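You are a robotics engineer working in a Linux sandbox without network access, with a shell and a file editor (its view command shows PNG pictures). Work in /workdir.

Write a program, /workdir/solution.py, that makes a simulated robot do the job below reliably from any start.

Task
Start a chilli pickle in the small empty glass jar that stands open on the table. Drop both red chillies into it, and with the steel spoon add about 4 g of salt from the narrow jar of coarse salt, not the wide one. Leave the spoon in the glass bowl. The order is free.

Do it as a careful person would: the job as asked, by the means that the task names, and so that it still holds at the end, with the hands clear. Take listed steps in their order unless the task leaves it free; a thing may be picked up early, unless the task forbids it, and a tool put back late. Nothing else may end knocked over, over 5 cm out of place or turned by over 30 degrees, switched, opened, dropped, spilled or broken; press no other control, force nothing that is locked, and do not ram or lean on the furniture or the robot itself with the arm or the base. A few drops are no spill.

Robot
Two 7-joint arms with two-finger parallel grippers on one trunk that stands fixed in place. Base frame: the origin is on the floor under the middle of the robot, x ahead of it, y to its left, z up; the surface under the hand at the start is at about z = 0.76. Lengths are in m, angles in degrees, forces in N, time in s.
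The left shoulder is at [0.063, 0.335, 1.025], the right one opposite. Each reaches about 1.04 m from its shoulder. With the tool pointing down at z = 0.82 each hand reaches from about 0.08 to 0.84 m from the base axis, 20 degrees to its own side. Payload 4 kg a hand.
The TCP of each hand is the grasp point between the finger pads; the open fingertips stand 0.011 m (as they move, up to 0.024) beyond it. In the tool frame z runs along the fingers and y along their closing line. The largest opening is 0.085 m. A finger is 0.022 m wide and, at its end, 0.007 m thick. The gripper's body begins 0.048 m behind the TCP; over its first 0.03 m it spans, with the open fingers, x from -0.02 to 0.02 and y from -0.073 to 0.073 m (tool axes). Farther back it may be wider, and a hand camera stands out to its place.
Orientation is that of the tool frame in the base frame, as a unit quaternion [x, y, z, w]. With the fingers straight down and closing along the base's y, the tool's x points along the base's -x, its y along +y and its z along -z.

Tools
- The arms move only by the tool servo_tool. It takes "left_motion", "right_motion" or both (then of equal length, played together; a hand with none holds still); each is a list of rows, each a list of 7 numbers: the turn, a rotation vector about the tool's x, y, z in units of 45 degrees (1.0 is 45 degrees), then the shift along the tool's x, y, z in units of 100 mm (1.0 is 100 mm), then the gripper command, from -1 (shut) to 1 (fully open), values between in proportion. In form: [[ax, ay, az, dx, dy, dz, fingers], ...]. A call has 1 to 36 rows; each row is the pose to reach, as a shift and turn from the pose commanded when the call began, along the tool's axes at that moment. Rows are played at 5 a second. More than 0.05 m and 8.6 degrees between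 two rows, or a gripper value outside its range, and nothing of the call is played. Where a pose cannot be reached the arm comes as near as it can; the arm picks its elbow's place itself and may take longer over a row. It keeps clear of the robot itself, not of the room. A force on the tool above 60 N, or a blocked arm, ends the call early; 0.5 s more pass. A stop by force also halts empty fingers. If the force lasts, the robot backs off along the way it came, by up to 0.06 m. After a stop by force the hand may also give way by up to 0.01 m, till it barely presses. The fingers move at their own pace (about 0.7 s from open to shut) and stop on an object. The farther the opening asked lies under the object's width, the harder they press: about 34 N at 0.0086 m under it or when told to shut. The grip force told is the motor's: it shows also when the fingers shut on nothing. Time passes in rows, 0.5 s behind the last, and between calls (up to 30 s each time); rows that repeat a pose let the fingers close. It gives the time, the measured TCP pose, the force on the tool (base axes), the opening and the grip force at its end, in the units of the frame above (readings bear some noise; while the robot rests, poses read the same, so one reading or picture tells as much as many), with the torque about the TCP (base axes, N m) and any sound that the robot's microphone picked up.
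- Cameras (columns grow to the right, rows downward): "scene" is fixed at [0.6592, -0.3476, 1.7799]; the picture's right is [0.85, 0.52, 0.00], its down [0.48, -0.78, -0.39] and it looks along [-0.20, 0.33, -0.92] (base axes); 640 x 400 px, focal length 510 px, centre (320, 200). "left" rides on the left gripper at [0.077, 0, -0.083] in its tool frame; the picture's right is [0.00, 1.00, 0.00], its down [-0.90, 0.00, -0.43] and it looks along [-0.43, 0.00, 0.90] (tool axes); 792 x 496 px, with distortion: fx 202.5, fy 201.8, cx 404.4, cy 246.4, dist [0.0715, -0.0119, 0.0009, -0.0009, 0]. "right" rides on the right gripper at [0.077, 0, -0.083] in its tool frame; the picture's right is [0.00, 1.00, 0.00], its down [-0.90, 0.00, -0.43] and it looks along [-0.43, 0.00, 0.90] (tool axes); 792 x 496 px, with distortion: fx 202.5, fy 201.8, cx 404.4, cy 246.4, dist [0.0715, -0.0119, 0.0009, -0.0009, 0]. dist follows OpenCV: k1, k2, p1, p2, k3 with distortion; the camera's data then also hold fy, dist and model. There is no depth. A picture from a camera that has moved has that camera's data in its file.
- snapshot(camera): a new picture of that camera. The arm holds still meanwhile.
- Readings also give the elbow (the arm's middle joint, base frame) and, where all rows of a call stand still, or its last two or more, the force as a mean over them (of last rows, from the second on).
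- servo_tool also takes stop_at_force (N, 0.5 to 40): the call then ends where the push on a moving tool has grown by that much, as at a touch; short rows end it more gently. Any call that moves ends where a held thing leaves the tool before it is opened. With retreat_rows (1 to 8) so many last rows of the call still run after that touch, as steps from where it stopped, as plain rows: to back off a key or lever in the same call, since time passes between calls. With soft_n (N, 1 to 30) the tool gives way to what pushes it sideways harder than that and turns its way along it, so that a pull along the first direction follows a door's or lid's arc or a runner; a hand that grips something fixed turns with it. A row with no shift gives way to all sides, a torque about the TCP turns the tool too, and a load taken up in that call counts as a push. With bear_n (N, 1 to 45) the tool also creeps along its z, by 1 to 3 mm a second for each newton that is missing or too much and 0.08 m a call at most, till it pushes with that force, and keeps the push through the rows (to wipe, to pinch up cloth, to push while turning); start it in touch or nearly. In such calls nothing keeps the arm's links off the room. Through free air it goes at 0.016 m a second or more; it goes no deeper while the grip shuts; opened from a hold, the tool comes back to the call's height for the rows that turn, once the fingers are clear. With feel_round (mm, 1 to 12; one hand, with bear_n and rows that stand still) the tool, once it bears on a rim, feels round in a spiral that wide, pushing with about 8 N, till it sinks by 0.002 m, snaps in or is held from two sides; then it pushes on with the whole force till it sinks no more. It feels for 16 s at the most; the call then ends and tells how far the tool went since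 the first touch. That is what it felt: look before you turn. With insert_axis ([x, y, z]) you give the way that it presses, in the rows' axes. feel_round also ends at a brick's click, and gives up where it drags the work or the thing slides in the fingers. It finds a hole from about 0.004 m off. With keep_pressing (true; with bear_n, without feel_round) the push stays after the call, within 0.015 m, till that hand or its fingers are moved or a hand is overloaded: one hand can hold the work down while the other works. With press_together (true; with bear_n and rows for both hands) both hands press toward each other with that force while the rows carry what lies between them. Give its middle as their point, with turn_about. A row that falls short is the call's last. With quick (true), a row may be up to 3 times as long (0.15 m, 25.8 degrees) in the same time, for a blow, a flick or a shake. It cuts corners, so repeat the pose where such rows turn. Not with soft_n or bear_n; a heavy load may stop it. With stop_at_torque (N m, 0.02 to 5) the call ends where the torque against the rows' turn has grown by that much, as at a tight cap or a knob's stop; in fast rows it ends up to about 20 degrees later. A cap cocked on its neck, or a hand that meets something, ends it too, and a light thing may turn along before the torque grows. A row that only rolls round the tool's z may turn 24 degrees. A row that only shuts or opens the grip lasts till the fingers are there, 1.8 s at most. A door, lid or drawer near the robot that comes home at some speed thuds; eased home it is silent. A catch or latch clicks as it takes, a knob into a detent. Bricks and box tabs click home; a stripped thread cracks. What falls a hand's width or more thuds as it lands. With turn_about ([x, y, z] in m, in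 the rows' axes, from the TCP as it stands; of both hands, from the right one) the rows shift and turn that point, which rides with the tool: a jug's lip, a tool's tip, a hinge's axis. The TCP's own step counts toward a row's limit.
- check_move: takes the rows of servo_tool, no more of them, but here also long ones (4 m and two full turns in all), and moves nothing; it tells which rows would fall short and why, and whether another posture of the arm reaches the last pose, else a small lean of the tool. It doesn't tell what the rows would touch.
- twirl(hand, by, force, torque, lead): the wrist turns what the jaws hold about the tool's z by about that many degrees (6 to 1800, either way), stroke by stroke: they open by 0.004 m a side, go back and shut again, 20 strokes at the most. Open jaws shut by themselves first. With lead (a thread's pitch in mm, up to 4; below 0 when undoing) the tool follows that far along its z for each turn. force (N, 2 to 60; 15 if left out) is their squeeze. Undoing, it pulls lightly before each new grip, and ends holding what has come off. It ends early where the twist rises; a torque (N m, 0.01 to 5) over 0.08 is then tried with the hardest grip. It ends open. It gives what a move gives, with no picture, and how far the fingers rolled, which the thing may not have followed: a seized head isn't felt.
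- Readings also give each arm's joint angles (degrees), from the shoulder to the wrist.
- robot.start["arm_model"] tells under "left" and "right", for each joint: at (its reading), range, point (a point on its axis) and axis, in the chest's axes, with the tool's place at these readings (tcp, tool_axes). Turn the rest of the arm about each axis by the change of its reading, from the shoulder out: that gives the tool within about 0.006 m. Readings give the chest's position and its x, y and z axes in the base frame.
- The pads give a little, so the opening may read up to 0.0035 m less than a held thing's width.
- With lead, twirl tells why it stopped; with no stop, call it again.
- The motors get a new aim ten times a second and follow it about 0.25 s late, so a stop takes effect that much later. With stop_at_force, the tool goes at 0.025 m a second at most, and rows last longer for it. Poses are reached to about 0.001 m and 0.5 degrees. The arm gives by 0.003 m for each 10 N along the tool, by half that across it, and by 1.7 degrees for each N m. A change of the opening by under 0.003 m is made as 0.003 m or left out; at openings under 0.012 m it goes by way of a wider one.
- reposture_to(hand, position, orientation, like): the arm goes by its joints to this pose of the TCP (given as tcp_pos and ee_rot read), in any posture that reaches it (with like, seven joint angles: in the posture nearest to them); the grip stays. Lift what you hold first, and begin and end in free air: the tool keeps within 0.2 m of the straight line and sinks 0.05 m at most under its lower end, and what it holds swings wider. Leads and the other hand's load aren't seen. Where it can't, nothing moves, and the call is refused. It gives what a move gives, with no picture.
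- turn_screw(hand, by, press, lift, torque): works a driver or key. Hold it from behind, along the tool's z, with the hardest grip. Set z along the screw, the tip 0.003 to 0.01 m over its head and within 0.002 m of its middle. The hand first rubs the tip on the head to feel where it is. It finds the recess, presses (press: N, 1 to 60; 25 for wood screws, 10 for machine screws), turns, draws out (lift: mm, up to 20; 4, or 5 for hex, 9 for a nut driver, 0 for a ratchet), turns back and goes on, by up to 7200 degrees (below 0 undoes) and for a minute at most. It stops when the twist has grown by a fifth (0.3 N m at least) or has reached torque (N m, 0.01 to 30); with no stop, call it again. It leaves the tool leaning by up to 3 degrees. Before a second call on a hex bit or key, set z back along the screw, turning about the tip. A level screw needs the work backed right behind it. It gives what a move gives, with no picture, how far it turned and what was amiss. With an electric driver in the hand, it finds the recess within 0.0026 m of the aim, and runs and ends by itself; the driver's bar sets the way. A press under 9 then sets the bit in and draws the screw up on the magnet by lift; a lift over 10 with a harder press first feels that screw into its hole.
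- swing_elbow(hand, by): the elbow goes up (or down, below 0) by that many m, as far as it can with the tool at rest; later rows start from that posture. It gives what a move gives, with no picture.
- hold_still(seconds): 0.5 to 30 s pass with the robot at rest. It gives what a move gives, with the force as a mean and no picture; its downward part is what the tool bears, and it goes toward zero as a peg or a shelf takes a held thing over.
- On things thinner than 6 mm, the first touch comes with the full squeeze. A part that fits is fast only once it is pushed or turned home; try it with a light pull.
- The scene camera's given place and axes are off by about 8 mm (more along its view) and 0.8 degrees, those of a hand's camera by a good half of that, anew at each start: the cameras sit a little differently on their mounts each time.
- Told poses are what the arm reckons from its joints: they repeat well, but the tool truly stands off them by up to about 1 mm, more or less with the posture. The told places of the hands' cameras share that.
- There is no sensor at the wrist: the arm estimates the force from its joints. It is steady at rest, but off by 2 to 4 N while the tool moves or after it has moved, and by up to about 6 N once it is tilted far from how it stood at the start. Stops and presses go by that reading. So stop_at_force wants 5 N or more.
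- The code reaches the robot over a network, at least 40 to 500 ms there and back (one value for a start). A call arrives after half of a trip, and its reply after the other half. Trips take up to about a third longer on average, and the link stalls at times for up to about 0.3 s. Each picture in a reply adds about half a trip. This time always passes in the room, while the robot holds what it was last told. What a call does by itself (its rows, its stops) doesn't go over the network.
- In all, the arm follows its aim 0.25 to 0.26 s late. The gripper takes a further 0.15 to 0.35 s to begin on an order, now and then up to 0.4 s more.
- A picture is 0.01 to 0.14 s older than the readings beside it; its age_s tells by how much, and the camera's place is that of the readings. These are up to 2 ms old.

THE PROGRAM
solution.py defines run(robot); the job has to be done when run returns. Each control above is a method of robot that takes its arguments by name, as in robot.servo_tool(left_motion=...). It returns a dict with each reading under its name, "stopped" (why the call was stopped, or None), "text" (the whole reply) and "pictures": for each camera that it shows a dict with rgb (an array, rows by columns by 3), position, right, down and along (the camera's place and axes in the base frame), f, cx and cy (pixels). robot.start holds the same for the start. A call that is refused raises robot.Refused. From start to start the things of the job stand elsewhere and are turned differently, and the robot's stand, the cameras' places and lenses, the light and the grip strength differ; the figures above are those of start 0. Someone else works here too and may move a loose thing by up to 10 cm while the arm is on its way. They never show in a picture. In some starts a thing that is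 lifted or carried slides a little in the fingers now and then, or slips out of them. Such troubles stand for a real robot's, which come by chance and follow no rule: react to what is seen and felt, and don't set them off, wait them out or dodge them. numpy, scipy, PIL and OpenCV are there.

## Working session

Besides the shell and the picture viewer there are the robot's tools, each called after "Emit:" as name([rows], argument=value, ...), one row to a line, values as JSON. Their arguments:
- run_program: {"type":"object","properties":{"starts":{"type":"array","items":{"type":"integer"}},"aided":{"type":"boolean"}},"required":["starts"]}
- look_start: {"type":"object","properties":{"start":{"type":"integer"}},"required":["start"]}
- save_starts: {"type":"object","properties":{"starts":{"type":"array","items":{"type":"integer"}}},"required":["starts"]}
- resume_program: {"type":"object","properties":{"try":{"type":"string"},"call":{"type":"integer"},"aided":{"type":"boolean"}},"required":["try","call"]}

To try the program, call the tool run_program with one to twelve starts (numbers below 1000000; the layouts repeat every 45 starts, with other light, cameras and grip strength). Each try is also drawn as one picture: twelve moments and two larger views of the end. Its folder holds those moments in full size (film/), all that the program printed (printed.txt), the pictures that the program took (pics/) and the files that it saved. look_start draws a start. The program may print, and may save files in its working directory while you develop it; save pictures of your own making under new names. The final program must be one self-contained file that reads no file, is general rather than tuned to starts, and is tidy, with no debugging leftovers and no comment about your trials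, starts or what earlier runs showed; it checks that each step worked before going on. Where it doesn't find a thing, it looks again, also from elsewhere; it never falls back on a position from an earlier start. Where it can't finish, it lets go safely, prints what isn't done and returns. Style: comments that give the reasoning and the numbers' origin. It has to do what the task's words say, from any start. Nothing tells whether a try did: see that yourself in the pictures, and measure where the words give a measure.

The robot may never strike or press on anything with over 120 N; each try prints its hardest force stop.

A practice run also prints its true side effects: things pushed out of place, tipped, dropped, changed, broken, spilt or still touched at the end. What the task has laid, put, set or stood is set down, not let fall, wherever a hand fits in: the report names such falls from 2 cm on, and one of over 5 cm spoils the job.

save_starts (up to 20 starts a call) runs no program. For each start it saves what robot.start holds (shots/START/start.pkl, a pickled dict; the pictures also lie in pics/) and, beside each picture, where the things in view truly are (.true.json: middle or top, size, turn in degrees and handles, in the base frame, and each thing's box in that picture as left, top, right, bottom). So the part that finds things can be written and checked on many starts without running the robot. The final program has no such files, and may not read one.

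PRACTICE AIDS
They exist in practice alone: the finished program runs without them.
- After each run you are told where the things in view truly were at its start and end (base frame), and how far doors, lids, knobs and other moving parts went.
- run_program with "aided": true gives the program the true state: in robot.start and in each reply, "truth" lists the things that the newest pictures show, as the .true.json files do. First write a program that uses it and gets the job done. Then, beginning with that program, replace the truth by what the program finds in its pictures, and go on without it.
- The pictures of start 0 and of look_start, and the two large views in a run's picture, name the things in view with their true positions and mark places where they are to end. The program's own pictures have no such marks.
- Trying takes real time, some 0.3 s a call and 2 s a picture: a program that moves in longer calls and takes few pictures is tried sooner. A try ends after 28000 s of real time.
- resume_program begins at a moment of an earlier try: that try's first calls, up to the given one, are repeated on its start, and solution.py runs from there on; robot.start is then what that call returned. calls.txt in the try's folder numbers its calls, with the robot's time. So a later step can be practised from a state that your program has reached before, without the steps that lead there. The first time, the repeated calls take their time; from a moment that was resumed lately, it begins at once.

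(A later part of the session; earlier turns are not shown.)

```bash
cd /workdir && wc -l src/*.py && cat src/10_geometry.py src/20_camera.py src/30_arms.py
```

```text
   96 src/10_geometry.py
  179 src/20_camera.py
  352 src/30_arms.py
  109 src/40_seeing.py
  110 src/45_spoon.py
   58 src/47_jar.py
   59 src/48_salt.py
  187 src/60_job.py
  454 src/70_salt.py
  203 src/80_chillies.py
   15 src/90_run.py
 1822 total
import itertools

import cv2
import numpy as np
from scipy import ndimage
from scipy.optimize import least_squares, minimize
from scipy.spatial.transform import Rotation

UP = np.array([0.0, 0.0, 1.0])
HANDS = ("left", "right")
OTHER = {"left": "right", "right": "left"}
TABLE = 0.76


def unit(v):
    v = np.asarray(v, float)
    return v / np.linalg.norm(v)


def heading(azimuth, dip=0.0):
    """Unit vector at that azimuth, dip degrees below the level."""
    a, d = np.radians(azimuth), np.radians(dip)
    return np.array([np.cos(a) * np.cos(d), np.sin(a) * np.cos(d), -np.sin(d)])


def azimuth_of(v):
    return float(np.degrees(np.arctan2(v[1], v[0])))


def dip_of(v):
    return float(np.degrees(np.arcsin(np.clip(-unit(v)[2], -1, 1))))


def wrap(degrees):
    return (degrees + 180.0) % 360.0 - 180.0


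def turn(axis, degrees):
    return Rotation.from_rotvec(unit(axis) * np.radians(degrees)).as_matrix()


def axes(z, x):
    """Rotation whose third column is z and whose first is as near to x as can be."""
    z = unit(z)
    x = unit(np.asarray(x, float) - z * np.dot(x, z))
    return np.column_stack([x, np.cross(z, x), z])


def pose(position=(0, 0, 0), rotation=np.eye(3)):
    T = np.eye(4)
    T[:3, :3], T[:3, 3] = rotation, position
    return T


def inverse(T):
    return pose(-T[:3, :3].T @ T[:3, 3], T[:3, :3].T)


def carry(T, points):
    return np.asarray(points, float) @ T[:3, :3].T + T[:3, 3]


def shifted(T, by):
    return pose(T[:3, 3] + by, T[:3, :3])


def swung(T, point, axis, degrees):
    """T turned about the line through point."""
    R = turn(axis, degrees)
    return pose(point + R @ (T[:3, 3] - point), R @ T[:3, :3])


def gap(A, B):
    """Distance (m) and angle (degrees) between two poses."""
    cos = (np.trace(A[:3, :3].T @ B[:3, :3]) - 1) / 2
    return np.linalg.norm(A[:3, 3] - B[:3, 3]), np.degrees(np.arccos(np.clip(cos, -1, 1)))


def line(A, B, step=0.04, swing=7.5):
    """Poses from A (left out) to B, no more than step and swing apart."""
    distance, angle = gap(A, B)
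    n = max(1, int(np.ceil(max(distance / step, angle / swing))))
    spin = Rotation.from_matrix(A[:3, :3].T @ B[:3, :3]).as_rotvec()
    return [pose(A[:3, 3] + (B[:3, 3] - A[:3, 3]) * k / n,
                 A[:3, :3] @ Rotation.from_rotvec(spin * k / n).as_matrix()) for k in range(1, n + 1)]


def route(poses, step=0.04, swing=7.5):
    return [T for A, B in zip(poses, poses[1:]) for T in line(A, B, step, swing)]


def circle(centre, radius, normal=UP, n=72):
    R = axes(normal, [0.36, 0.8, 0.48])
    t = np.arange(n) * 2 * np.pi / n
    return np.asarray(centre) + radius * (np.outer(np.cos(t), R[:, 0]) + np.outer(np.sin(t), R[:, 1]))


# ---------------------------------------------------------------- cameras

class Picture:
    """One picture with its camera. mount (shift and rotation vector, camera axes) is the
    correction to the told place; all pictures of a camera share the same array."""

    def __init__(self, data, mount, name, tool, opening):
        self.name, self.mount, self.tool, self.opening = name, mount, tool, opening
        self.rgb = np.ascontiguousarray(data["rgb"])
        told = np.column_stack([data["right"], data["down"], data["along"]])
        self.told = pose(data["position"], Rotation.from_matrix(told).as_matrix())
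        self.focal = np.array([data["f"], data.get("fy", data["f"])])
        self.centre = np.array([data["cx"], data["cy"]]) - 0.5
        self.dist = np.array(data.get("dist", np.zeros(5)), float)
        self.cover = []         # balls (x, y, z, radius) round what the hand holds, where that is in the way

    def place(self, mount=None):
        m = self.mount if mount is None else mount
        return self.told @ pose(m[:3], Rotation.from_rotvec(m[3:]).as_matrix())

    @property
    def eye(self):
        return self.place()[:3, 3]

    def project(self, points):
        c = carry(inverse(self.place()), points)
        x, y = np.moveaxis(c[..., :2] / np.maximum(c[..., 2:], 1e-4), -1, 0)
        r = np.minimum(x * x + y * y, 6.0)      # beyond the corners the polynomial folds back
        k1, k2, p1, p2 = self.dist[:4]
        g = 1 + k1 * r + k2 * r * r
        return np.stack([x * g + 2 * p1 * x * y + p2 * (r + 2 * x * x),
                         y * g + 2 * p2 * x * y + p1 * (r + 2 * y * y)], -1) * self.focal + self.centre

    def bearings(self, pixels):
        """Lines of sight in the camera's own axes."""
        seen = ((np.asarray(pixels, float) - self.centre) / self.focal).reshape(-1, 1, 2)
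        flat = cv2.undistortPointsIter(seen, np.eye(3), self.dist, None, None, (1, 20, 0))[:, 0]
        return np.column_stack([flat, np.ones(len(flat))])

    def on_level(self, pixels, z):
        T = self.place()
        rays = self.bearings(pixels) @ T[:3, :3].T
        return T[:3, 3] + rays * ((z - T[2, 3]) / rays[:, 2])[:, None]

    def sample(self, image, points):
        pixels = self.project(points).astype(np.float32)
        count = pixels.size // 2
        flat = np.resize(pixels, (-(-count // 512), 512, 2))        # remap takes no very long rows
        values = cv2.remap(image, flat, None, cv2.INTER_LINEAR).reshape((-1,) + image.shape[2:])
        return values[:count].reshape(pixels.shape[:-1] + image.shape[2:])

    def free(self):
        """1 where the picture shows the room and not the camera's own gripper. The outline is that
        of a finger and its link (y and z in mm, on the tool's upper face), drawn 3 mm too large."""
        mask = np.ones(self.rgb.shape[:2], np.uint8)
        half = 500 * self.opening
        tip = 25 - 13 * (half / 42.5) ** 3          # the fingers draw back as they open
        side = np.array([[0, -44], [0.75 * half - 3, -42], [0.75 * half - 3, tip - 19], [half - 4, tip], [half + 9, tip],
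                         [half + 15, tip - 13], [half + 16, tip - 39], [half + 31, tip - 42], [half + 37, tip - 47],
                         [64 + half / 3, -62], [64 + half / 3, -75], [0, -75]])
        shapes = [carry(self.tool, np.column_stack([np.full(len(side), 11), side * [sign, 1]]) / 1000) for sign in (-1, 1)]
        shapes += [circle(centre, radius, centre - self.eye, 16) for *centre, radius in self.cover
                   if (centre - self.eye) @ self.told[:3, 2] > radius]
        for shape in shapes:
            cv2.fillPoly(mask, [np.int32(self.project(shape))], 0)
        return mask

    def shows(self, points):
        return self.sample(self.free().astype(np.float32), points) > 0.99

    def grain(self, points):
        """Size of a pixel at these points, on a level surface (mean of both directions)."""
        rays = np.asarray(points) - self.eye
        distance = np.linalg.norm(rays, axis=-1)
        return distance / self.focal[0] / np.sqrt(np.maximum(-rays[..., 2] / distance, 0.05))


class Grid:
    """Level raster in the base frame: rows run along x, columns along y."""

    def __init__(self, low, high, step):
        self.low, self.step = np.array(low[:2], float), step
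        self.shape = tuple(int(round((b - a) / step)) + 1 for a, b in zip(low[:2], high[:2]))

    @classmethod
    def around(cls, centre, reach, step):
        return cls(np.array(centre[:2]) - reach, np.array(centre[:2]) + reach, step)

    def points(self, z):
        cells = np.moveaxis(np.indices(self.shape), 0, -1)
        return self.at(cells, z)

    def at(self, cells, z):
        xy = self.low + np.asarray(cells, float) * self.step
        return np.concatenate([xy, np.full(xy.shape[:-1] + (1,), z)], -1)

    def cell(self, points):
        return (np.asarray(points)[..., :2] - self.low) / self.step


def blur(image, sigma):
    return cv2.GaussianBlur(image, (0, 0), sigma)


def peak(score):
    """Place of the highest value, to a fraction of a cell."""
    i, j = np.unravel_index(np.argmax(score), score.shape)
    place = np.array([i, j], float)
    if 0 < i < score.shape[0] - 1 and 0 < j < score.shape[1] - 1:
        for k, (a, b, c) in enumerate((score[i - 1:i + 2, j], score[i, j - 1:j + 2])):
            place[k] += 0.5 * (a - c) / min(a - 2 * b + c, -1e-9)
    return place, float(score[i, j])


def cloth_matches(a, b, reach):
    """Spots of the tablecloth seen in both pictures, as lines of sight in each. reach (cells)
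    stays under half of the pattern's 4 cm repeat."""
    grid = Grid((0.15, -0.7), (1.25, 0.7), 0.002)
    points = grid.points(TABLE)
    grains = [p.grain(points) for p in (a, b)]
    usable = a.shows(points) & b.shows(points) & (np.maximum(*grains) < 0.0045)
    half = 13
    usable = cv2.erode(usable.astype(np.uint8), np.ones((2 * half + 7,) * 2, np.uint8), borderValue=0)
    usable[:half + reach + 1] = usable[-half - reach - 1:] = 0
    usable[:, :half + reach + 1] = usable[:, -half - reach - 1:] = 0
    if not usable.any():
        return None
    flat = [blur(p.sample(np.log(p.rgb[..., 1].astype(np.float32) + 12), points), 0.9) for p in (a, b)]
    flat = [f - blur(f, 6) for f in flat]
    corners = cv2.goodFeaturesToTrack(flat[0], 150, 0.02, 12, mask=usable, blockSize=13)
    found = []
    for j, i in [] if corners is None else corners[:, 0].astype(int):
        w = half + reach
        score = cv2.matchTemplate(flat[1][i - w:i + w + 1, j - w:j + w + 1],
                                  flat[0][i - half:i + half + 1, j - half:j + half + 1], cv2.TM_CCOEFF_NORMED)
        place, best = peak(score)
        if best > 0.75 and np.abs(place - reach).max() < reach - 0.5:
            found.append([i, j, i + place[0] - reach, j + place[1] - reach, np.hypot(grains[0][i, j], grains[1][i, j])])
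    if len(found) < 8:
< truncated lines 278-411 >
... elbow, wrist = (points[..., i:i + 1, :] for i in (1, 3, 5))
        share = np.array([[0.25], [0.5], [0.75], [1.0]])
        centres = np.concatenate([centres, elbow + share * (wrist - elbow), shoulder + share * (elbow - shoulder)], -2)
        radii = np.concatenate([hand[:, 3], [0.05, 0.05, 0.05, 0.056, 0.055, 0.055, 0.055, 0.062]])
        return np.concatenate([centres, np.broadcast_to(radii[:, None], centres.shape[:-1] + (1,))], -1)


class Room:
    """What stands on the table: a height map of everything that hides the cloth, and the glass
    things, which hide nothing, as upright cylinders (x, y, radius, top)."""
    UNSEEN = TABLE + 0.125      # where the cloth was not seen, something as tall as the jars may stand

    def __init__(self):
        self.grid = Grid((0.1, -0.8), (1.3, 0.8), 0.005)
        self.heights = np.full(self.grid.shape, self.UNSEEN)
        self.cloth = self.heights == TABLE          # where bare cloth was seen
        self.glass = {}

    def survey(self, pictures):
        """Where two pictures show the same piece of cloth, both lines of sight to it are free.
        The map holds the highest point that no such line passes through."""
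        fine = Grid((0.1, -0.8), (1.3, 0.8), 0.0025)
        points = fine.points(TABLE)
        flats, usable = [], []
        for p in pictures:
            flat = blur(p.sample(np.log(p.rgb[..., 1].astype(np.float32) + 12), points), 1.3)
            flats.append(flat - blur(flat, 5))
            usable.append(p.shows(points) & (p.grain(points) < 0.006))
        cloth = np.zeros((len(pictures),) + fine.shape, np.float32)
        for a, b in itertools.combinations(range(len(pictures)), 2):
            alike = 2 * blur(flats[a] * flats[b], 3) / (blur(flats[a] ** 2 + flats[b] ** 2, 3) + 0.0004)
            same = cv2.morphologyEx(np.uint8((alike > 0.75) & usable[a] & usable[b]), cv2.MORPH_OPEN, np.ones((7, 7)))
            cloth[[a, b]] += same
        levels = np.arange(TABLE + 0.01, self.UNSEEN, 0.01)
        solid = np.ones((len(levels),) + self.grid.shape, bool)
        for layer, z in zip(solid, levels):
            for p, seen in zip(pictures, cloth):
                cells = fine.cell(p.eye + (self.grid.points(z) - p.eye) * (p.eye[2] - TABLE) / (p.eye[2] - z))
                layer &= cv2.remap(seen, np.float32(cells[..., 1]), np.float32(cells[..., 0]), cv2.INTER_NEAREST) == 0
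        # What floats was only hidden: a thing stands on the table, and overhangs its foot by 15 mm at most.
        solid = ndimage.binary_opening(solid, np.ones((1, 3, 3)))
        standing = solid & ndimage.maximum_filter(np.logical_and.accumulate(solid), (1, 7, 7))
        self.heights = np.max(np.where(standing, levels[:, None, None] + 0.005, TABLE), 0)
        self.cloth = self.heights == TABLE

    def clear(self, centre, radius):
        self.heights[np.linalg.norm(self.grid.points(0)[..., :2] - centre[:2], axis=-1) < radius] = TABLE

    def open_up(self, centre, radius):
        """Round a small thing on open cloth, what counts as unseen is the air beyond the table's edge."""
        parts = ndimage.label(self.heights > TABLE)[0]
        unseen = np.isin(parts, parts[self.heights > self.UNSEEN - 0.005])
        self.heights[unseen & (np.linalg.norm(self.grid.points(0)[..., :2] - centre[:2], axis=-1) < radius)] = TABLE

    def height(self, points):
        cells = np.rint(self.grid.cell(points)).astype(int)
        return self.heights[tuple(np.clip(cells[..., k], 0, self.grid.shape[k] - 1) for k in (0, 1))]

    def crowding(self, balls, margin, skip=()):
        """How deep (m) the balls, grown by margin, reach into things, at the worst."""
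        centres, radii = balls[..., :3], balls[..., 3] + margin
        worst = np.zeros(radii.shape)
        low = centres[..., 2] - radii < self.UNSEEN
        c, r = centres[low], radii[low]
        deep = np.zeros(len(r))
        underside = np.vstack([-UP, circle(-0.55 * UP, 0.83, n=8)])
        for direction in underside:
            points = c + r[:, None] * direction
            top = self.height(points)
            deep = np.maximum(deep, np.where(top > TABLE, top, TABLE - margin - 0.006) - points[:, 2])
        deep = np.minimum(deep, 0.012)          # the map is coarse and errs on the tall side
        for name, (x, y, radius, top) in self.glass.items():
            if name not in skip:
                outside = np.hypot(c[:, 0] - x, c[:, 1] - y) - radius
                above = c[:, 2] - top
                away = np.where(np.maximum(outside, above) > 0,
                                np.hypot(np.maximum(outside, 0), np.maximum(above, 0)), np.maximum(outside, above))
                deep = np.maximum(deep, r - away)
        worst[low] = deep
        return worst


class GiveUp(Exception):
    """A step cannot be done; the text says why."""


class Hands:
    """The robot: its readings, its pictures, and moves that are checked against the model first."""

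    def __init__(self, robot):
        self.robot, self.now = robot, robot.start
        self.arms = {h: Arm(robot.start, h) for h in HANDS}
        self.aim = {h: self.tool(h) for h in HANDS}
        self.grip = {h: 1.0 for h in HANDS}
        self.load = {h: [] for h in HANDS}
        self.mounts = {name: np.zeros(6) for name in HANDS}
        self.room = Room()
        self.stop = None            # why the last move was stopped

    def tool(self, hand):
        return pose(self.now[hand + "_tcp_pos"], Rotation.from_quat(self.now[hand + "_ee_rot"]).as_matrix())

    def joints(self, hand):
        return np.radians(self.now[hand + "_joint angles"])

    def opening(self, hand):
        return self.now[hand + "_gripper_width"]

    def picture(self, camera, reply=None):
        reply = reply or self.robot.snapshot(camera=camera)
        return Picture(reply["pictures"][camera], self.mounts[camera], camera, self.tool(camera), self.opening(camera))

    def play(self, hand, path, opening=None, **options):
        """Runs the tool through these poses. Returns whether it got to the last one."""
        if opening is not None:
            self.grip[hand] = float(np.clip(opening / 0.0425 - 1, -1, 1))
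        for first in range(0, len(path), 36):
            part = path[first:first + 36]
            steps = [inverse(self.aim[hand]) @ T for T in part]
            rows = [[*map(float, Rotation.from_matrix(S[:3, :3]).as_rotvec() / (np.pi / 4)),
                     *map(float, S[:3, 3] / 0.1), self.grip[hand]] for S in steps]
            self.now = self.robot.servo_tool(**{hand + "_motion": rows}, **options)
            self.stop = self.now["stopped"]
            for _ in range(3):      # near full stretch the arm takes longer to settle
                distance, angle = gap(part[-1], self.tool(hand))
                if self.stop or distance < 0.003 and angle < 1.5:
                    break
                DEBUG('   LATE', hand, round(distance, 4), round(angle, 1), self.now['time_s'])
                self.now = self.robot.hold_still(seconds=0.5)
            # Rows count from the commanded pose, which becomes the measured one after a stop.
            reached = not self.stop and distance < 0.008 and angle < 3
            self.aim[hand] = part[-1] if reached else self.tool(hand)
            if not reached:
                return False
        return True

    def move(self, hand, *poses, step=0.04, swing=7.5, **options):
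        return self.play(hand, route([self.aim[hand], *poses], step, swing), **options)

    def fingers(self, hand, opening):
        """A row that only works the fingers lasts till they are there."""
        self.play(hand, [self.aim[hand]], opening)
        return self.opening(hand)

    def clearance(self, hand, balls, skip=()):
        """For each way, how near (m) the hand and the forearm come to the rest of the robot."""
        other = OTHER[hand]
        # The arms' own posts and the mast between them, as seen in the scene picture.
        fixed = [(x, y, z, 0.05) for x, y in ((0.06, 0.33), (0.06, -0.33), (-0.02, 0)) for z in (0.8, 0.88, 0.96)]
        fixed = np.array(fixed + [(-0.02, 0, z, 0.04) for z in np.arange(1.04, 1.6, 0.08)])
        if other not in skip:
            fixed = np.vstack([fixed, self.arms[other].balls(self.joints(other), self.opening(other), self.load[other])])
        flat = balls[..., :-4, :].reshape(-1, 4)
        apart = np.sqrt(np.maximum(np.sum(flat[:, :3] ** 2, 1)[:, None] + np.sum(fixed[:, :3] ** 2, 1)
                                   - 2 * flat[:, :3] @ fixed[:, :3].T, 0)) - flat[:, 3:] - fixed[:, 3]
        return apart.min(1).reshape(len(balls), -1).min(1)

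    def costs(self, hand, postures, shortfalls, opening, skip):
        """One number for each way through these postures; over 100 it must not be taken."""
        arm = self.arms[hand]
        balls = arm.balls(postures, opening, self.load[hand])
        apart = self.clearance(hand, balls, skip)
        deep = self.room.crowding(balls, 0.012, skip).max(1)
        jerk = np.degrees(np.abs(np.diff(postures, axis=1, prepend=postures[:, :1]))).max((1, 2))
        return (arm.strain(postures).max(1) + arm.strain(postures[:, -1]) + 1000 * (shortfalls.max(1) > 0.003)
                + np.sum((deep / 0.003) ** 2, 1) + 200 * (deep.max(1) > 0.0121)
                + (np.maximum(0, 0.02 - apart) / 0.003) ** 2 + (np.maximum(0, jerk - 18) / 10) ** 2)

    def rank(self, hand, options, opening=None, skip=()):
        """options are (penalty, key poses). Tries each from the elbow-up postures at its first pose;
        returns (cost, index, posture) of those that can be done, best first."""
        arm = self.arms[hand]
        starts = arm.upright([keys[0] for _, keys in options])
        paths = [[keys[0]] + route(keys, 0.04, 12) for _, keys in options for _ in range(2)]
        cost = self.costs(hand, *arm.follow(starts, paths), opening or self.opening(hand), skip)
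        total = cost + np.repeat([penalty for penalty, _ in options], 2)
        return [(total[k], k // 2, starts[k]) for k in np.argsort(total) if cost[k] < 100]

    def reach(self, hand, options, opening=None, skip=(), steady=False, step=0.045, swing=8.0):
        """Brings the tool to the first pose of the best option and returns that option's index.
        Ways there are straight or by the joints, and arched more or less; steady allows only
        straight ones, which keep a load level."""
        arm, here, q = self.arms[hand], self.aim[hand], self.joints(hand)
        width = opening or self.opening(hand)
        ranked = self.rank(hand, options, opening, skip)
        if not ranked:
            raise GiveUp("the %s hand has no clear way to the place" % hand)
        ways = []
        for _, index, goal in ranked[:10]:
            first = options[index][1][0]
            shapes = [line(here, first, 0.02, 4)]
            if not steady:
                shapes.append(list(arm.forward(np.linspace(q, goal, 40)[1:-1])[0]) + [first])
            for shape, arch in itertools.product(shapes, (0, 0.06, 0.13)):
                rise = arch * np.minimum(1, 5 * np.minimum(s := np.linspace(0, 1, len(shape) + 1)[1:], 1 - s))
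                ways.append((index, thin([here] + [shifted(T, UP * z) for T, z in zip(shape, rise)], step, swing)))
        postures, shortfalls = arm.follow(np.tile(q, (len(ways), 1)), [way for _, way in ways])
        cost = self.costs(hand, postures, shortfalls, width, skip)
        # With the elbow raised on arrival, what comes after depends only on which way the wrist is bent.
        after = {(index, goal[5] > 0): total for total, index, goal in ranked}
        total = cost + 1000 * (cost >= 100) + [after.get((index, end[5] > 0), 1000) + 0.03 * len(way)
                                              for (index, way), end in zip(ways, postures[:, -1])]
        index, way = ways[int(np.argmin(total))]
        if total.min() < (1000 if steady else ranked[0][0] + 12):
            if not self.play(hand, way, opening):
                raise GiveUp("the %s hand did not get through" % hand)
            self.raise_elbow(hand)
            if steady or self.can(hand, options[index][1], skip):
                return index
        elif steady:
            raise GiveUp("the %s hand has no level way to the place" % hand)
        self.change_posture(hand, options[ranked[0][1]][1][0], ranked[0][2], opening)
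        return ranked[0][1]

    def can(self, hand, keys, skip=()):
        """Whether the tool can go through these poses from the present posture."""
        way = self.arms[hand].follow(self.joints(hand)[None], [route([self.aim[hand], *keys], 0.04, 12)])
        return self.costs(hand, *way, self.opening(hand), skip)[0] < 100

    def raise_elbow(self, hand):
        """Following the tool lets the elbow drift aside, and the more so the further it has drifted."""
        arm = self.arms[hand]
        elbows = arm.forward(np.vstack([arm.upright([self.aim[hand]])[0], self.joints(hand)]))[1][:, 3]
        if elbows[0, 2] - elbows[1, 2] > 0.015:
            self.now = self.robot.swing_elbow(hand=hand, by=float(elbows[0, 2] - elbows[1, 2]))
            DEBUG('   elbow', hand, (elbows[0] - elbows[1]).round(3), np.degrees(self.joints(hand)).round(), gap(self.aim[hand], self.tool(hand)), self.now['time_s'])

    def change_posture(self, hand, target, goal, opening):
        """Goes by the joints, high above everything, where following the tool ends in a bad posture."""
        arm = self.arms[hand]
        raised, high = (shifted(T, UP * max(0, 1.05 - T[2, 3])) for T in (self.aim[hand], target))
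        first, like = arm.follow(np.array([self.joints(hand), goal]), [line(self.aim[hand], raised), line(target, high)])[0][:, -1]
        way = np.vstack([np.linspace(self.joints(hand), first, 5), np.linspace(first, like, 25)])
        if self.clearance(hand, arm.balls(way[None], self.opening(hand), self.load[hand]))[0] < 0:
            raise GiveUp("the %s arm has no room to change its posture" % hand)
        if raised[2, 3] > self.aim[hand][2, 3] + 0.01:
            self.move(hand, raised)
        try:
            self.now = self.robot.reposture_to(
                hand=hand, position=high[:3, 3].tolist(), like=np.degrees(like).tolist(),
                orientation=Rotation.from_matrix(high[:3, :3]).as_quat().tolist())
        except self.robot.Refused as refusal:
            raise GiveUp("the %s arm cannot change its posture (%s)" % (hand, refusal))
        self.aim[hand] = self.tool(hand)
        if not self.move(hand, target, opening=opening):
            raise GiveUp("the %s hand did not get through" % hand)


def thin(poses, step, swing):
    """As few rows as step and swing allow along these poses (the first is left out)."""
    fine = route(poses, step / 4, swing / 4)
    rows, last = [], poses[0]
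    for T, following in zip(fine, fine[1:]):
        distance, angle = gap(last, following)
        if distance > step or angle > swing:
            rows.append(last := T)
    return rows + [poses[-1]]
```

```bash
cd /workdir && cat src/40_seeing.py src/45_spoon.py
```

```text
# ---------------------------------------------------------------- finding the things

# Radius and height of the dark line that each vessel's rim draws, and the radius of its body.
RIMS = {"empty jar": (0.0344, 0.878, 0.040), "salt jar": (0.0305, 0.8835, 0.0375), "glass bowl": (0.0638, 0.8114, 0.065)}
BED = 0.797                 # height of the salt's surface in the standing jar
POD_RADIUS = 0.0045
WORKTOP = np.array([0.72, 0.0]), 0.6        # middle and half width of the part of the table that is in reach


def shade(picture):
    """Log brightness in the mix of colours in which the cloth's red and white nearly cancel,
    so that what darkens the cloth stands out."""
    return np.log(picture.rgb.astype(np.float32) + 8) @ np.float32([3.0, -1.4, -0.6])


def slid(image, rows, columns):
    """Each cell gets the value that lies so many cells on."""
    return cv2.warpAffine(image, np.float32([[1, 0, columns], [0, 1, rows]]), image.shape[::-1],
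                          flags=cv2.INTER_LINEAR | cv2.WARP_INVERSE_MAP)


def ring_votes(picture, grid, radius, z):
    """For a ring round each cell: the share of it that shows as a thin dark line (0 to 1), and
    the weight of that finding, which grows with sharpness and with how much of the ring is in view."""
    points = grid.points(z)
    pixel = picture.grain(points)
    weight = (picture.shows(points) * np.minimum(1, 0.0017 / pixel) ** 2).astype(np.float32)
    flat = blur(picture.sample(blur(shade(picture), 0.5), points), 0.0011 / grid.step)
    scale = (0.002 / grid.step) ** 2
    xx, yy, xy = (cv2.Sobel(flat, cv2.CV_32F, a, b, scale=scale / 4) for a, b in ((0, 2), (2, 0), (1, 1)))
    votes, total = np.zeros((2,) + grid.shape, np.float32)
    for c, s, _ in circle((0, 0, 0), 1, n=48).astype(np.float32):
        across = c * c * xx + 2 * c * s * xy + s * s * yy
        along = xx + yy - across
        dark = np.clip((across - np.abs(along)) / 0.08, -0.5, 1)       # clipped, so a strong edge counts no more
        votes += slid(dark * weight, c * radius / grid.step, s * radius / grid.step)
        total += slid(weight, c * radius / grid.step, s * radius / grid.step)
    return votes / 48, total / 48


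def ring_score(pictures, grid, name):
    """Mean over the pictures; a ring at another height shows in one of them at the most."""
    votes, total = np.sum([ring_votes(p, grid, *RIMS[name][:2]) for p in pictures], 0)
    return votes / (total + 0.25)


def find_vessel(pictures, name, near, reach, apart=()):
    """The best place for that vessel's rim within reach of near, and its score: about 0.5 for the
    real one, under 0.25 for chance. The salt jar must also show its white salt."""
    grid = Grid.around(near, reach + RIMS[name][0] + 0.006, 0.001 if reach < 0.05 else 0.002)
    points = grid.points(BED)
    score = ring_score(pictures, grid, name) * (np.abs(points[..., :2] - near[:2]).max(-1) <= reach)
    if name == "salt jar":
        white = np.clip((0.5 - fused(pictures, [redness(p) for p in pictures], points)) / 0.3, 0, 1)
        score *= 0.4 + 0.6 * blur(white, 0.01 / grid.step)
    for other in apart:
        score[np.linalg.norm(points[..., :2] - other[:2], axis=-1) < 0.06] = 0
    cell, best = peak(score)
    return grid.at(cell, RIMS[name][1]), best


def redness(picture):
    """How much redder than grey each pixel is, in units of the cloth's range in this picture:
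    0 for its palest threads, 1 for its reddest. That takes out the camera's colour cast."""
    red = np.log(picture.rgb.astype(np.float32) + 8) @ np.float32([1, -1, 0])
    points = Grid((0.25, -0.45), (1.1, 0.4), 0.005).points(TABLE)
    cloth = picture.sample(red, points)[picture.shows(points)]
    cloth = cloth[cloth > 0.02] if np.sum(cloth > 0.02) > 500 else np.array([0.1, 0.75])
    pale, deep = np.percentile(cloth, [8, 88])
    return (red - pale) / (deep - pale)


def fused(pictures, images, points):
    """Mean of the pictures' values at these points, with the sharper ones counting more."""
    weights = [p.shows(points) * (0.002 / p.grain(points)) ** 3 for p in pictures]
    values = [p.sample(image, points) for p, image in zip(pictures, images)]
    return np.float32(np.sum(np.multiply(weights, values), 0) / (sum(weights) + 1e-6))


def find_chillies(pictures, grid):
    """Red pods, reddest first: about 70 by 9 mm and twice as red as the cloth, which the dark spikes
    of pepper are not. Each comes as a pose on its middle, x along it; from afar they blur to 17 mm."""
    points = grid.points(TABLE + POD_RADIUS + 0.0015)
    red = blur(fused(pictures, [redness(p) for p in pictures], points), 0.001 / grid.step)
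    parts = ndimage.label(cv2.morphologyEx(np.uint8(red > 1.55), cv2.MORPH_CLOSE, np.ones((3, 3))))[0]
    pods = []
    for k in 1 + np.flatnonzero(np.bincount(parts.ravel())[1:] * grid.step ** 2 > 0.00015):
        body, strength = points[parts == k], np.percentile(red[parts == k], 80)
        centre = body.mean(0)
        axis = np.linalg.svd(body - centre, full_matrices=False)[2][0]
        side = np.cross(UP, axis)
        s, t = (body - centre) @ axis, (body - centre) @ side
        bend = np.polyfit(s, t, 2)
        length, width = np.ptp(s), 3.5 * np.std(t - np.polyval(bend, s))
        if 0.035 < length < 0.1 and width < 0.025: DEBUG('   cand', centre.round(3), 'len %.3f w %.4f str %.2f' % (length, width, strength))
        if 0.048 < length < 0.09 and width < 0.02 and strength > 1.95:
            middle = centre + bend[2] * side - 0.0015 * UP
            pods.append((strength, pose(middle, axes(UP, axis + bend[1] * side))))
    return [pod for _, pod in sorted(pods, key=lambda found: -found[0])]


def red_in_jar(picture, rim):
    """Area (square m) of chilli red within the jar's outline."""
    outline = np.vstack([circle([*rim[:2], z], 0.036, n=24) for z in (TABLE, rim[2])])
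    within = cv2.fillConvexPoly(np.zeros(picture.rgb.shape[:2], np.uint8), cv2.convexHull(np.int32(picture.project(outline))), 1)
    pixel = np.linalg.norm(outline.mean(0) - picture.eye) / picture.focal[0]
    return float(np.sum(within * picture.free() * (blur(redness(picture), 0.6) > 1.55)) * pixel ** 2)


# The spoon's frame: origin at the handle's end, z along the handle, x toward the hollow side.
# Rows: distance from the end, half width, height over the handle's plane.
# The bowl is an ellipse of 56 by 37 mm, a little narrower toward the tip.
SPOON = np.array([[0, 0, 0], [2, 3, 0], [5, 4.5, 0], [10, 5.7, 0], [18, 6.5, 0], [35, 6.5, 0], [70, 5.8, 0], [85, 4.2, 0],
                  [98, 3, -1.5], [108, 4, -4]] + [[140 + 28 * np.cos(t), 18.5 * np.sin(t) * (1 - 0.065 * np.cos(t)), -4]
                                                  for t in np.linspace(2.8, 0, 18)]) / 1000
SPOON_TIP = np.array([-0.004, 0, 0.168])
SPOON_OVERHANG = 0.0585     # of the handle beyond the glass bowl's rim, when the tip has slid to the far wall
BY_THE_FACES = pose(rotation=turn([0, 0, 1], 90))       # the right tool in the spoon's frame, its camera to the right


def spoon_outline(first, last, step=0.0035):
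    """Points on the edge of that stretch of the spoon, and the directions out of it."""
    ring = np.vstack([SPOON[:, ::-1], (SPOON[:, ::-1] * [1, -1, 1])[::-1]])
    run = np.concatenate([[0], np.cumsum(np.linalg.norm(np.diff(ring, axis=0), axis=1))])
    at = np.arange(0.001, run[-1], step)
    edge, ahead = (np.column_stack([np.interp(at + d, run, c) for c in ring.T]) for d in (0, 0.001))
    out = np.cross(ahead - edge, [1, 0, 0])
    keep = (first <= edge[:, 2]) & (edge[:, 2] <= last)
    return edge[keep], (out / np.linalg.norm(out, axis=1, keepdims=True))[keep]


def steel_features(picture):
    """Redness, log brightness, and whether the gripper is in the way."""
    return np.dstack([blur(redness(picture), 0.6), blur(np.log(picture.rgb[..., 0].astype(np.float32) + 8), 0.6),
                      picture.free().astype(np.float32)])


def outline_score(pictures, features, poses, outline, spread=0.0):
    """How well a steel shape fits at each pose, up to 1: grey inside, and either redder outside or
    a step in brightness. Steel mirrors the room, so it may be the darker or the lighter side."""
    edge, out = outline
    score, count = np.zeros((2, len(poses)))
    for p, feature in zip(pictures, features):
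        reach = max(spread, 0.0005, 1.1 * np.linalg.norm(carry(poses[0], edge.mean(0)) - p.eye) / p.focal[0])
        inner, outer = (p.sample(feature, (edge + d * out) @ poses[:, :3, :3].transpose(0, 2, 1) + poses[:, None, :3, 3])
                        for d in (-min(reach, 0.003), reach))
        seen = (inner[..., 2] * outer[..., 2] > 0.99) * min(1, 0.002 / reach + spread / 0.004)
        grey = np.clip((0.55 - inner[..., 0]) / 0.4, 0, 1)
        step = np.tanh((outer[..., 0] - inner[..., 0]) / 0.4) + np.tanh(np.abs(outer[..., 1] - inner[..., 1]) / 0.5)
        score += np.mean(seen * grey * step / 2, 1)
        count += np.mean(seen, 1)
    return score / (count + 0.15)


def climb(score, start, spread, rounds=6, tries=160):
    """Best parameters near start, by sampling ever closer round the best ones so far."""
    random = np.random.default_rng(0)
    best, spread = np.array(start, float), np.array(spread, float)
    for _ in range(rounds):
        trials = np.vstack([best, best + spread * random.standard_normal((tries, len(best)))])
        top = trials[np.argsort(-score(trials))[:tries // 12]]
        best, spread = top[:4].mean(0), 0.3 * spread + 0.8 * top.std(0)
    return best, float(score(best[None])[0])


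def leaning(bowl, x):
    """Poses of a spoon that leans in the bowl, from rows of: the azimuth where it lies on the rim,
    its skew from that radius, how far it sticks out, its lift. Its tip lies 45 mm under the rim."""
    slope = np.degrees(np.arcsin(0.0452 / (SPOON_TIP[2] - np.clip(x[:, 2], 0.03, 0.1))))
    rim = np.array([bowl[0], bowl[1], 0.8157]) + RIMS["glass bowl"][0] * heading(x[:, 0], 0 * slope).T + np.outer(x[:, 3], UP)
    turns = Rotation.from_euler("ZY", np.column_stack([x[:, 0] + x[:, 1] + 180, slope]), degrees=True).as_matrix()
    poses = np.tile(np.eye(4), (len(x), 1, 1))
    poses[:, :3, :3] = turns @ axes([1, 0, 0], UP)
    poses[:, :3, 3] = rim - x[:, 2:3] * poses[:, :3, 2]
    return poses


def find_leaning_spoon(pictures, bowl):
    features = [steel_features(p) for p in pictures]
    handle, whole = spoon_outline(0, 0.075), spoon_outline(0, 0.125)
    guesses = np.array(list(itertools.product(range(0, 360, 3), range(-30, 31, 5), (0.055, 0.065), [0])))
    guess = guesses[np.argmax(outline_score(pictures, features, leaning(bowl, guesses), handle, 0.003))]

    def score(x):
        return (outline_score(pictures, features, leaning(bowl, x), whole)
                - 0.01 * np.sum(((x[:, 2:] - [SPOON_OVERHANG, 0]) / [0.007, 0.002]) ** 2, 1))

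    best, fit = climb(score, guess, [1.5, 3, 0.004, 0.0007])
    DEBUG('   spoon', best.round(4), round(fit, 2))
    return leaning(bowl, best[None])[0], fit


def held_spoon_poses(x):
    """Poses in the tool frame from rows of: the handle's end (3), its turn in the pads' plane and out of it."""
    poses = np.tile(np.eye(4), (len(x), 1, 1))
    poses[:, :3, :3], poses[:, :3, 3] = Rotation.from_euler("YX", x[:, 3:], degrees=True).as_matrix(), x[:, :3]
    return poses @ inverse(BY_THE_FACES)


def fit_held_spoon(picture, tool, guess):
    """The spoon's pose in the hand whose tool is at that pose, from the other hand's picture, and how
    well it fits. The flat pads leave it free to slide and turn in their plane, and little else."""
    features = [steel_features(picture)]
    distance = np.linalg.norm(carry(tool @ guess, SPOON_TIP) - picture.eye)
    outline = spoon_outline(0.115, 1, 0.0015) if distance < 0.1 else spoon_outline(0.05, 1, 0.0025)
    usual = np.array([guess[0, 3], 0, guess[2, 3], np.degrees(np.arctan2(guess[0, 2], guess[2, 2])), 0])
    loose = np.array([0.002, 0.0004, 0.007, 3.5, 0.6])

    def score(x, spread=0.0):
        return (outline_score([picture], features, tool @ held_spoon_poses(x), outline, spread)
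                - 0.004 * np.sum(((x - usual) / loose) ** 2, 1))

    rough, _ = climb(lambda x: score(x, 0.003), usual, loose, rounds=3, tries=500)
    rough, _ = climb(lambda x: score(x, 0.0015), rough, loose / 3, rounds=2)
    best, fit = max((climb(score, start, [0.001, 0.0003, 0.0015, 0.7, 0.4]) for start in (rough, usual)), key=lambda found: found[1])
    DEBUG('   held spoon', round(distance, 3), best.round(4), round(fit, 2), carry(held_spoon_poses(best[None])[0], SPOON_TIP).round(4))
    return held_spoon_poses(best[None])[0], fit
```

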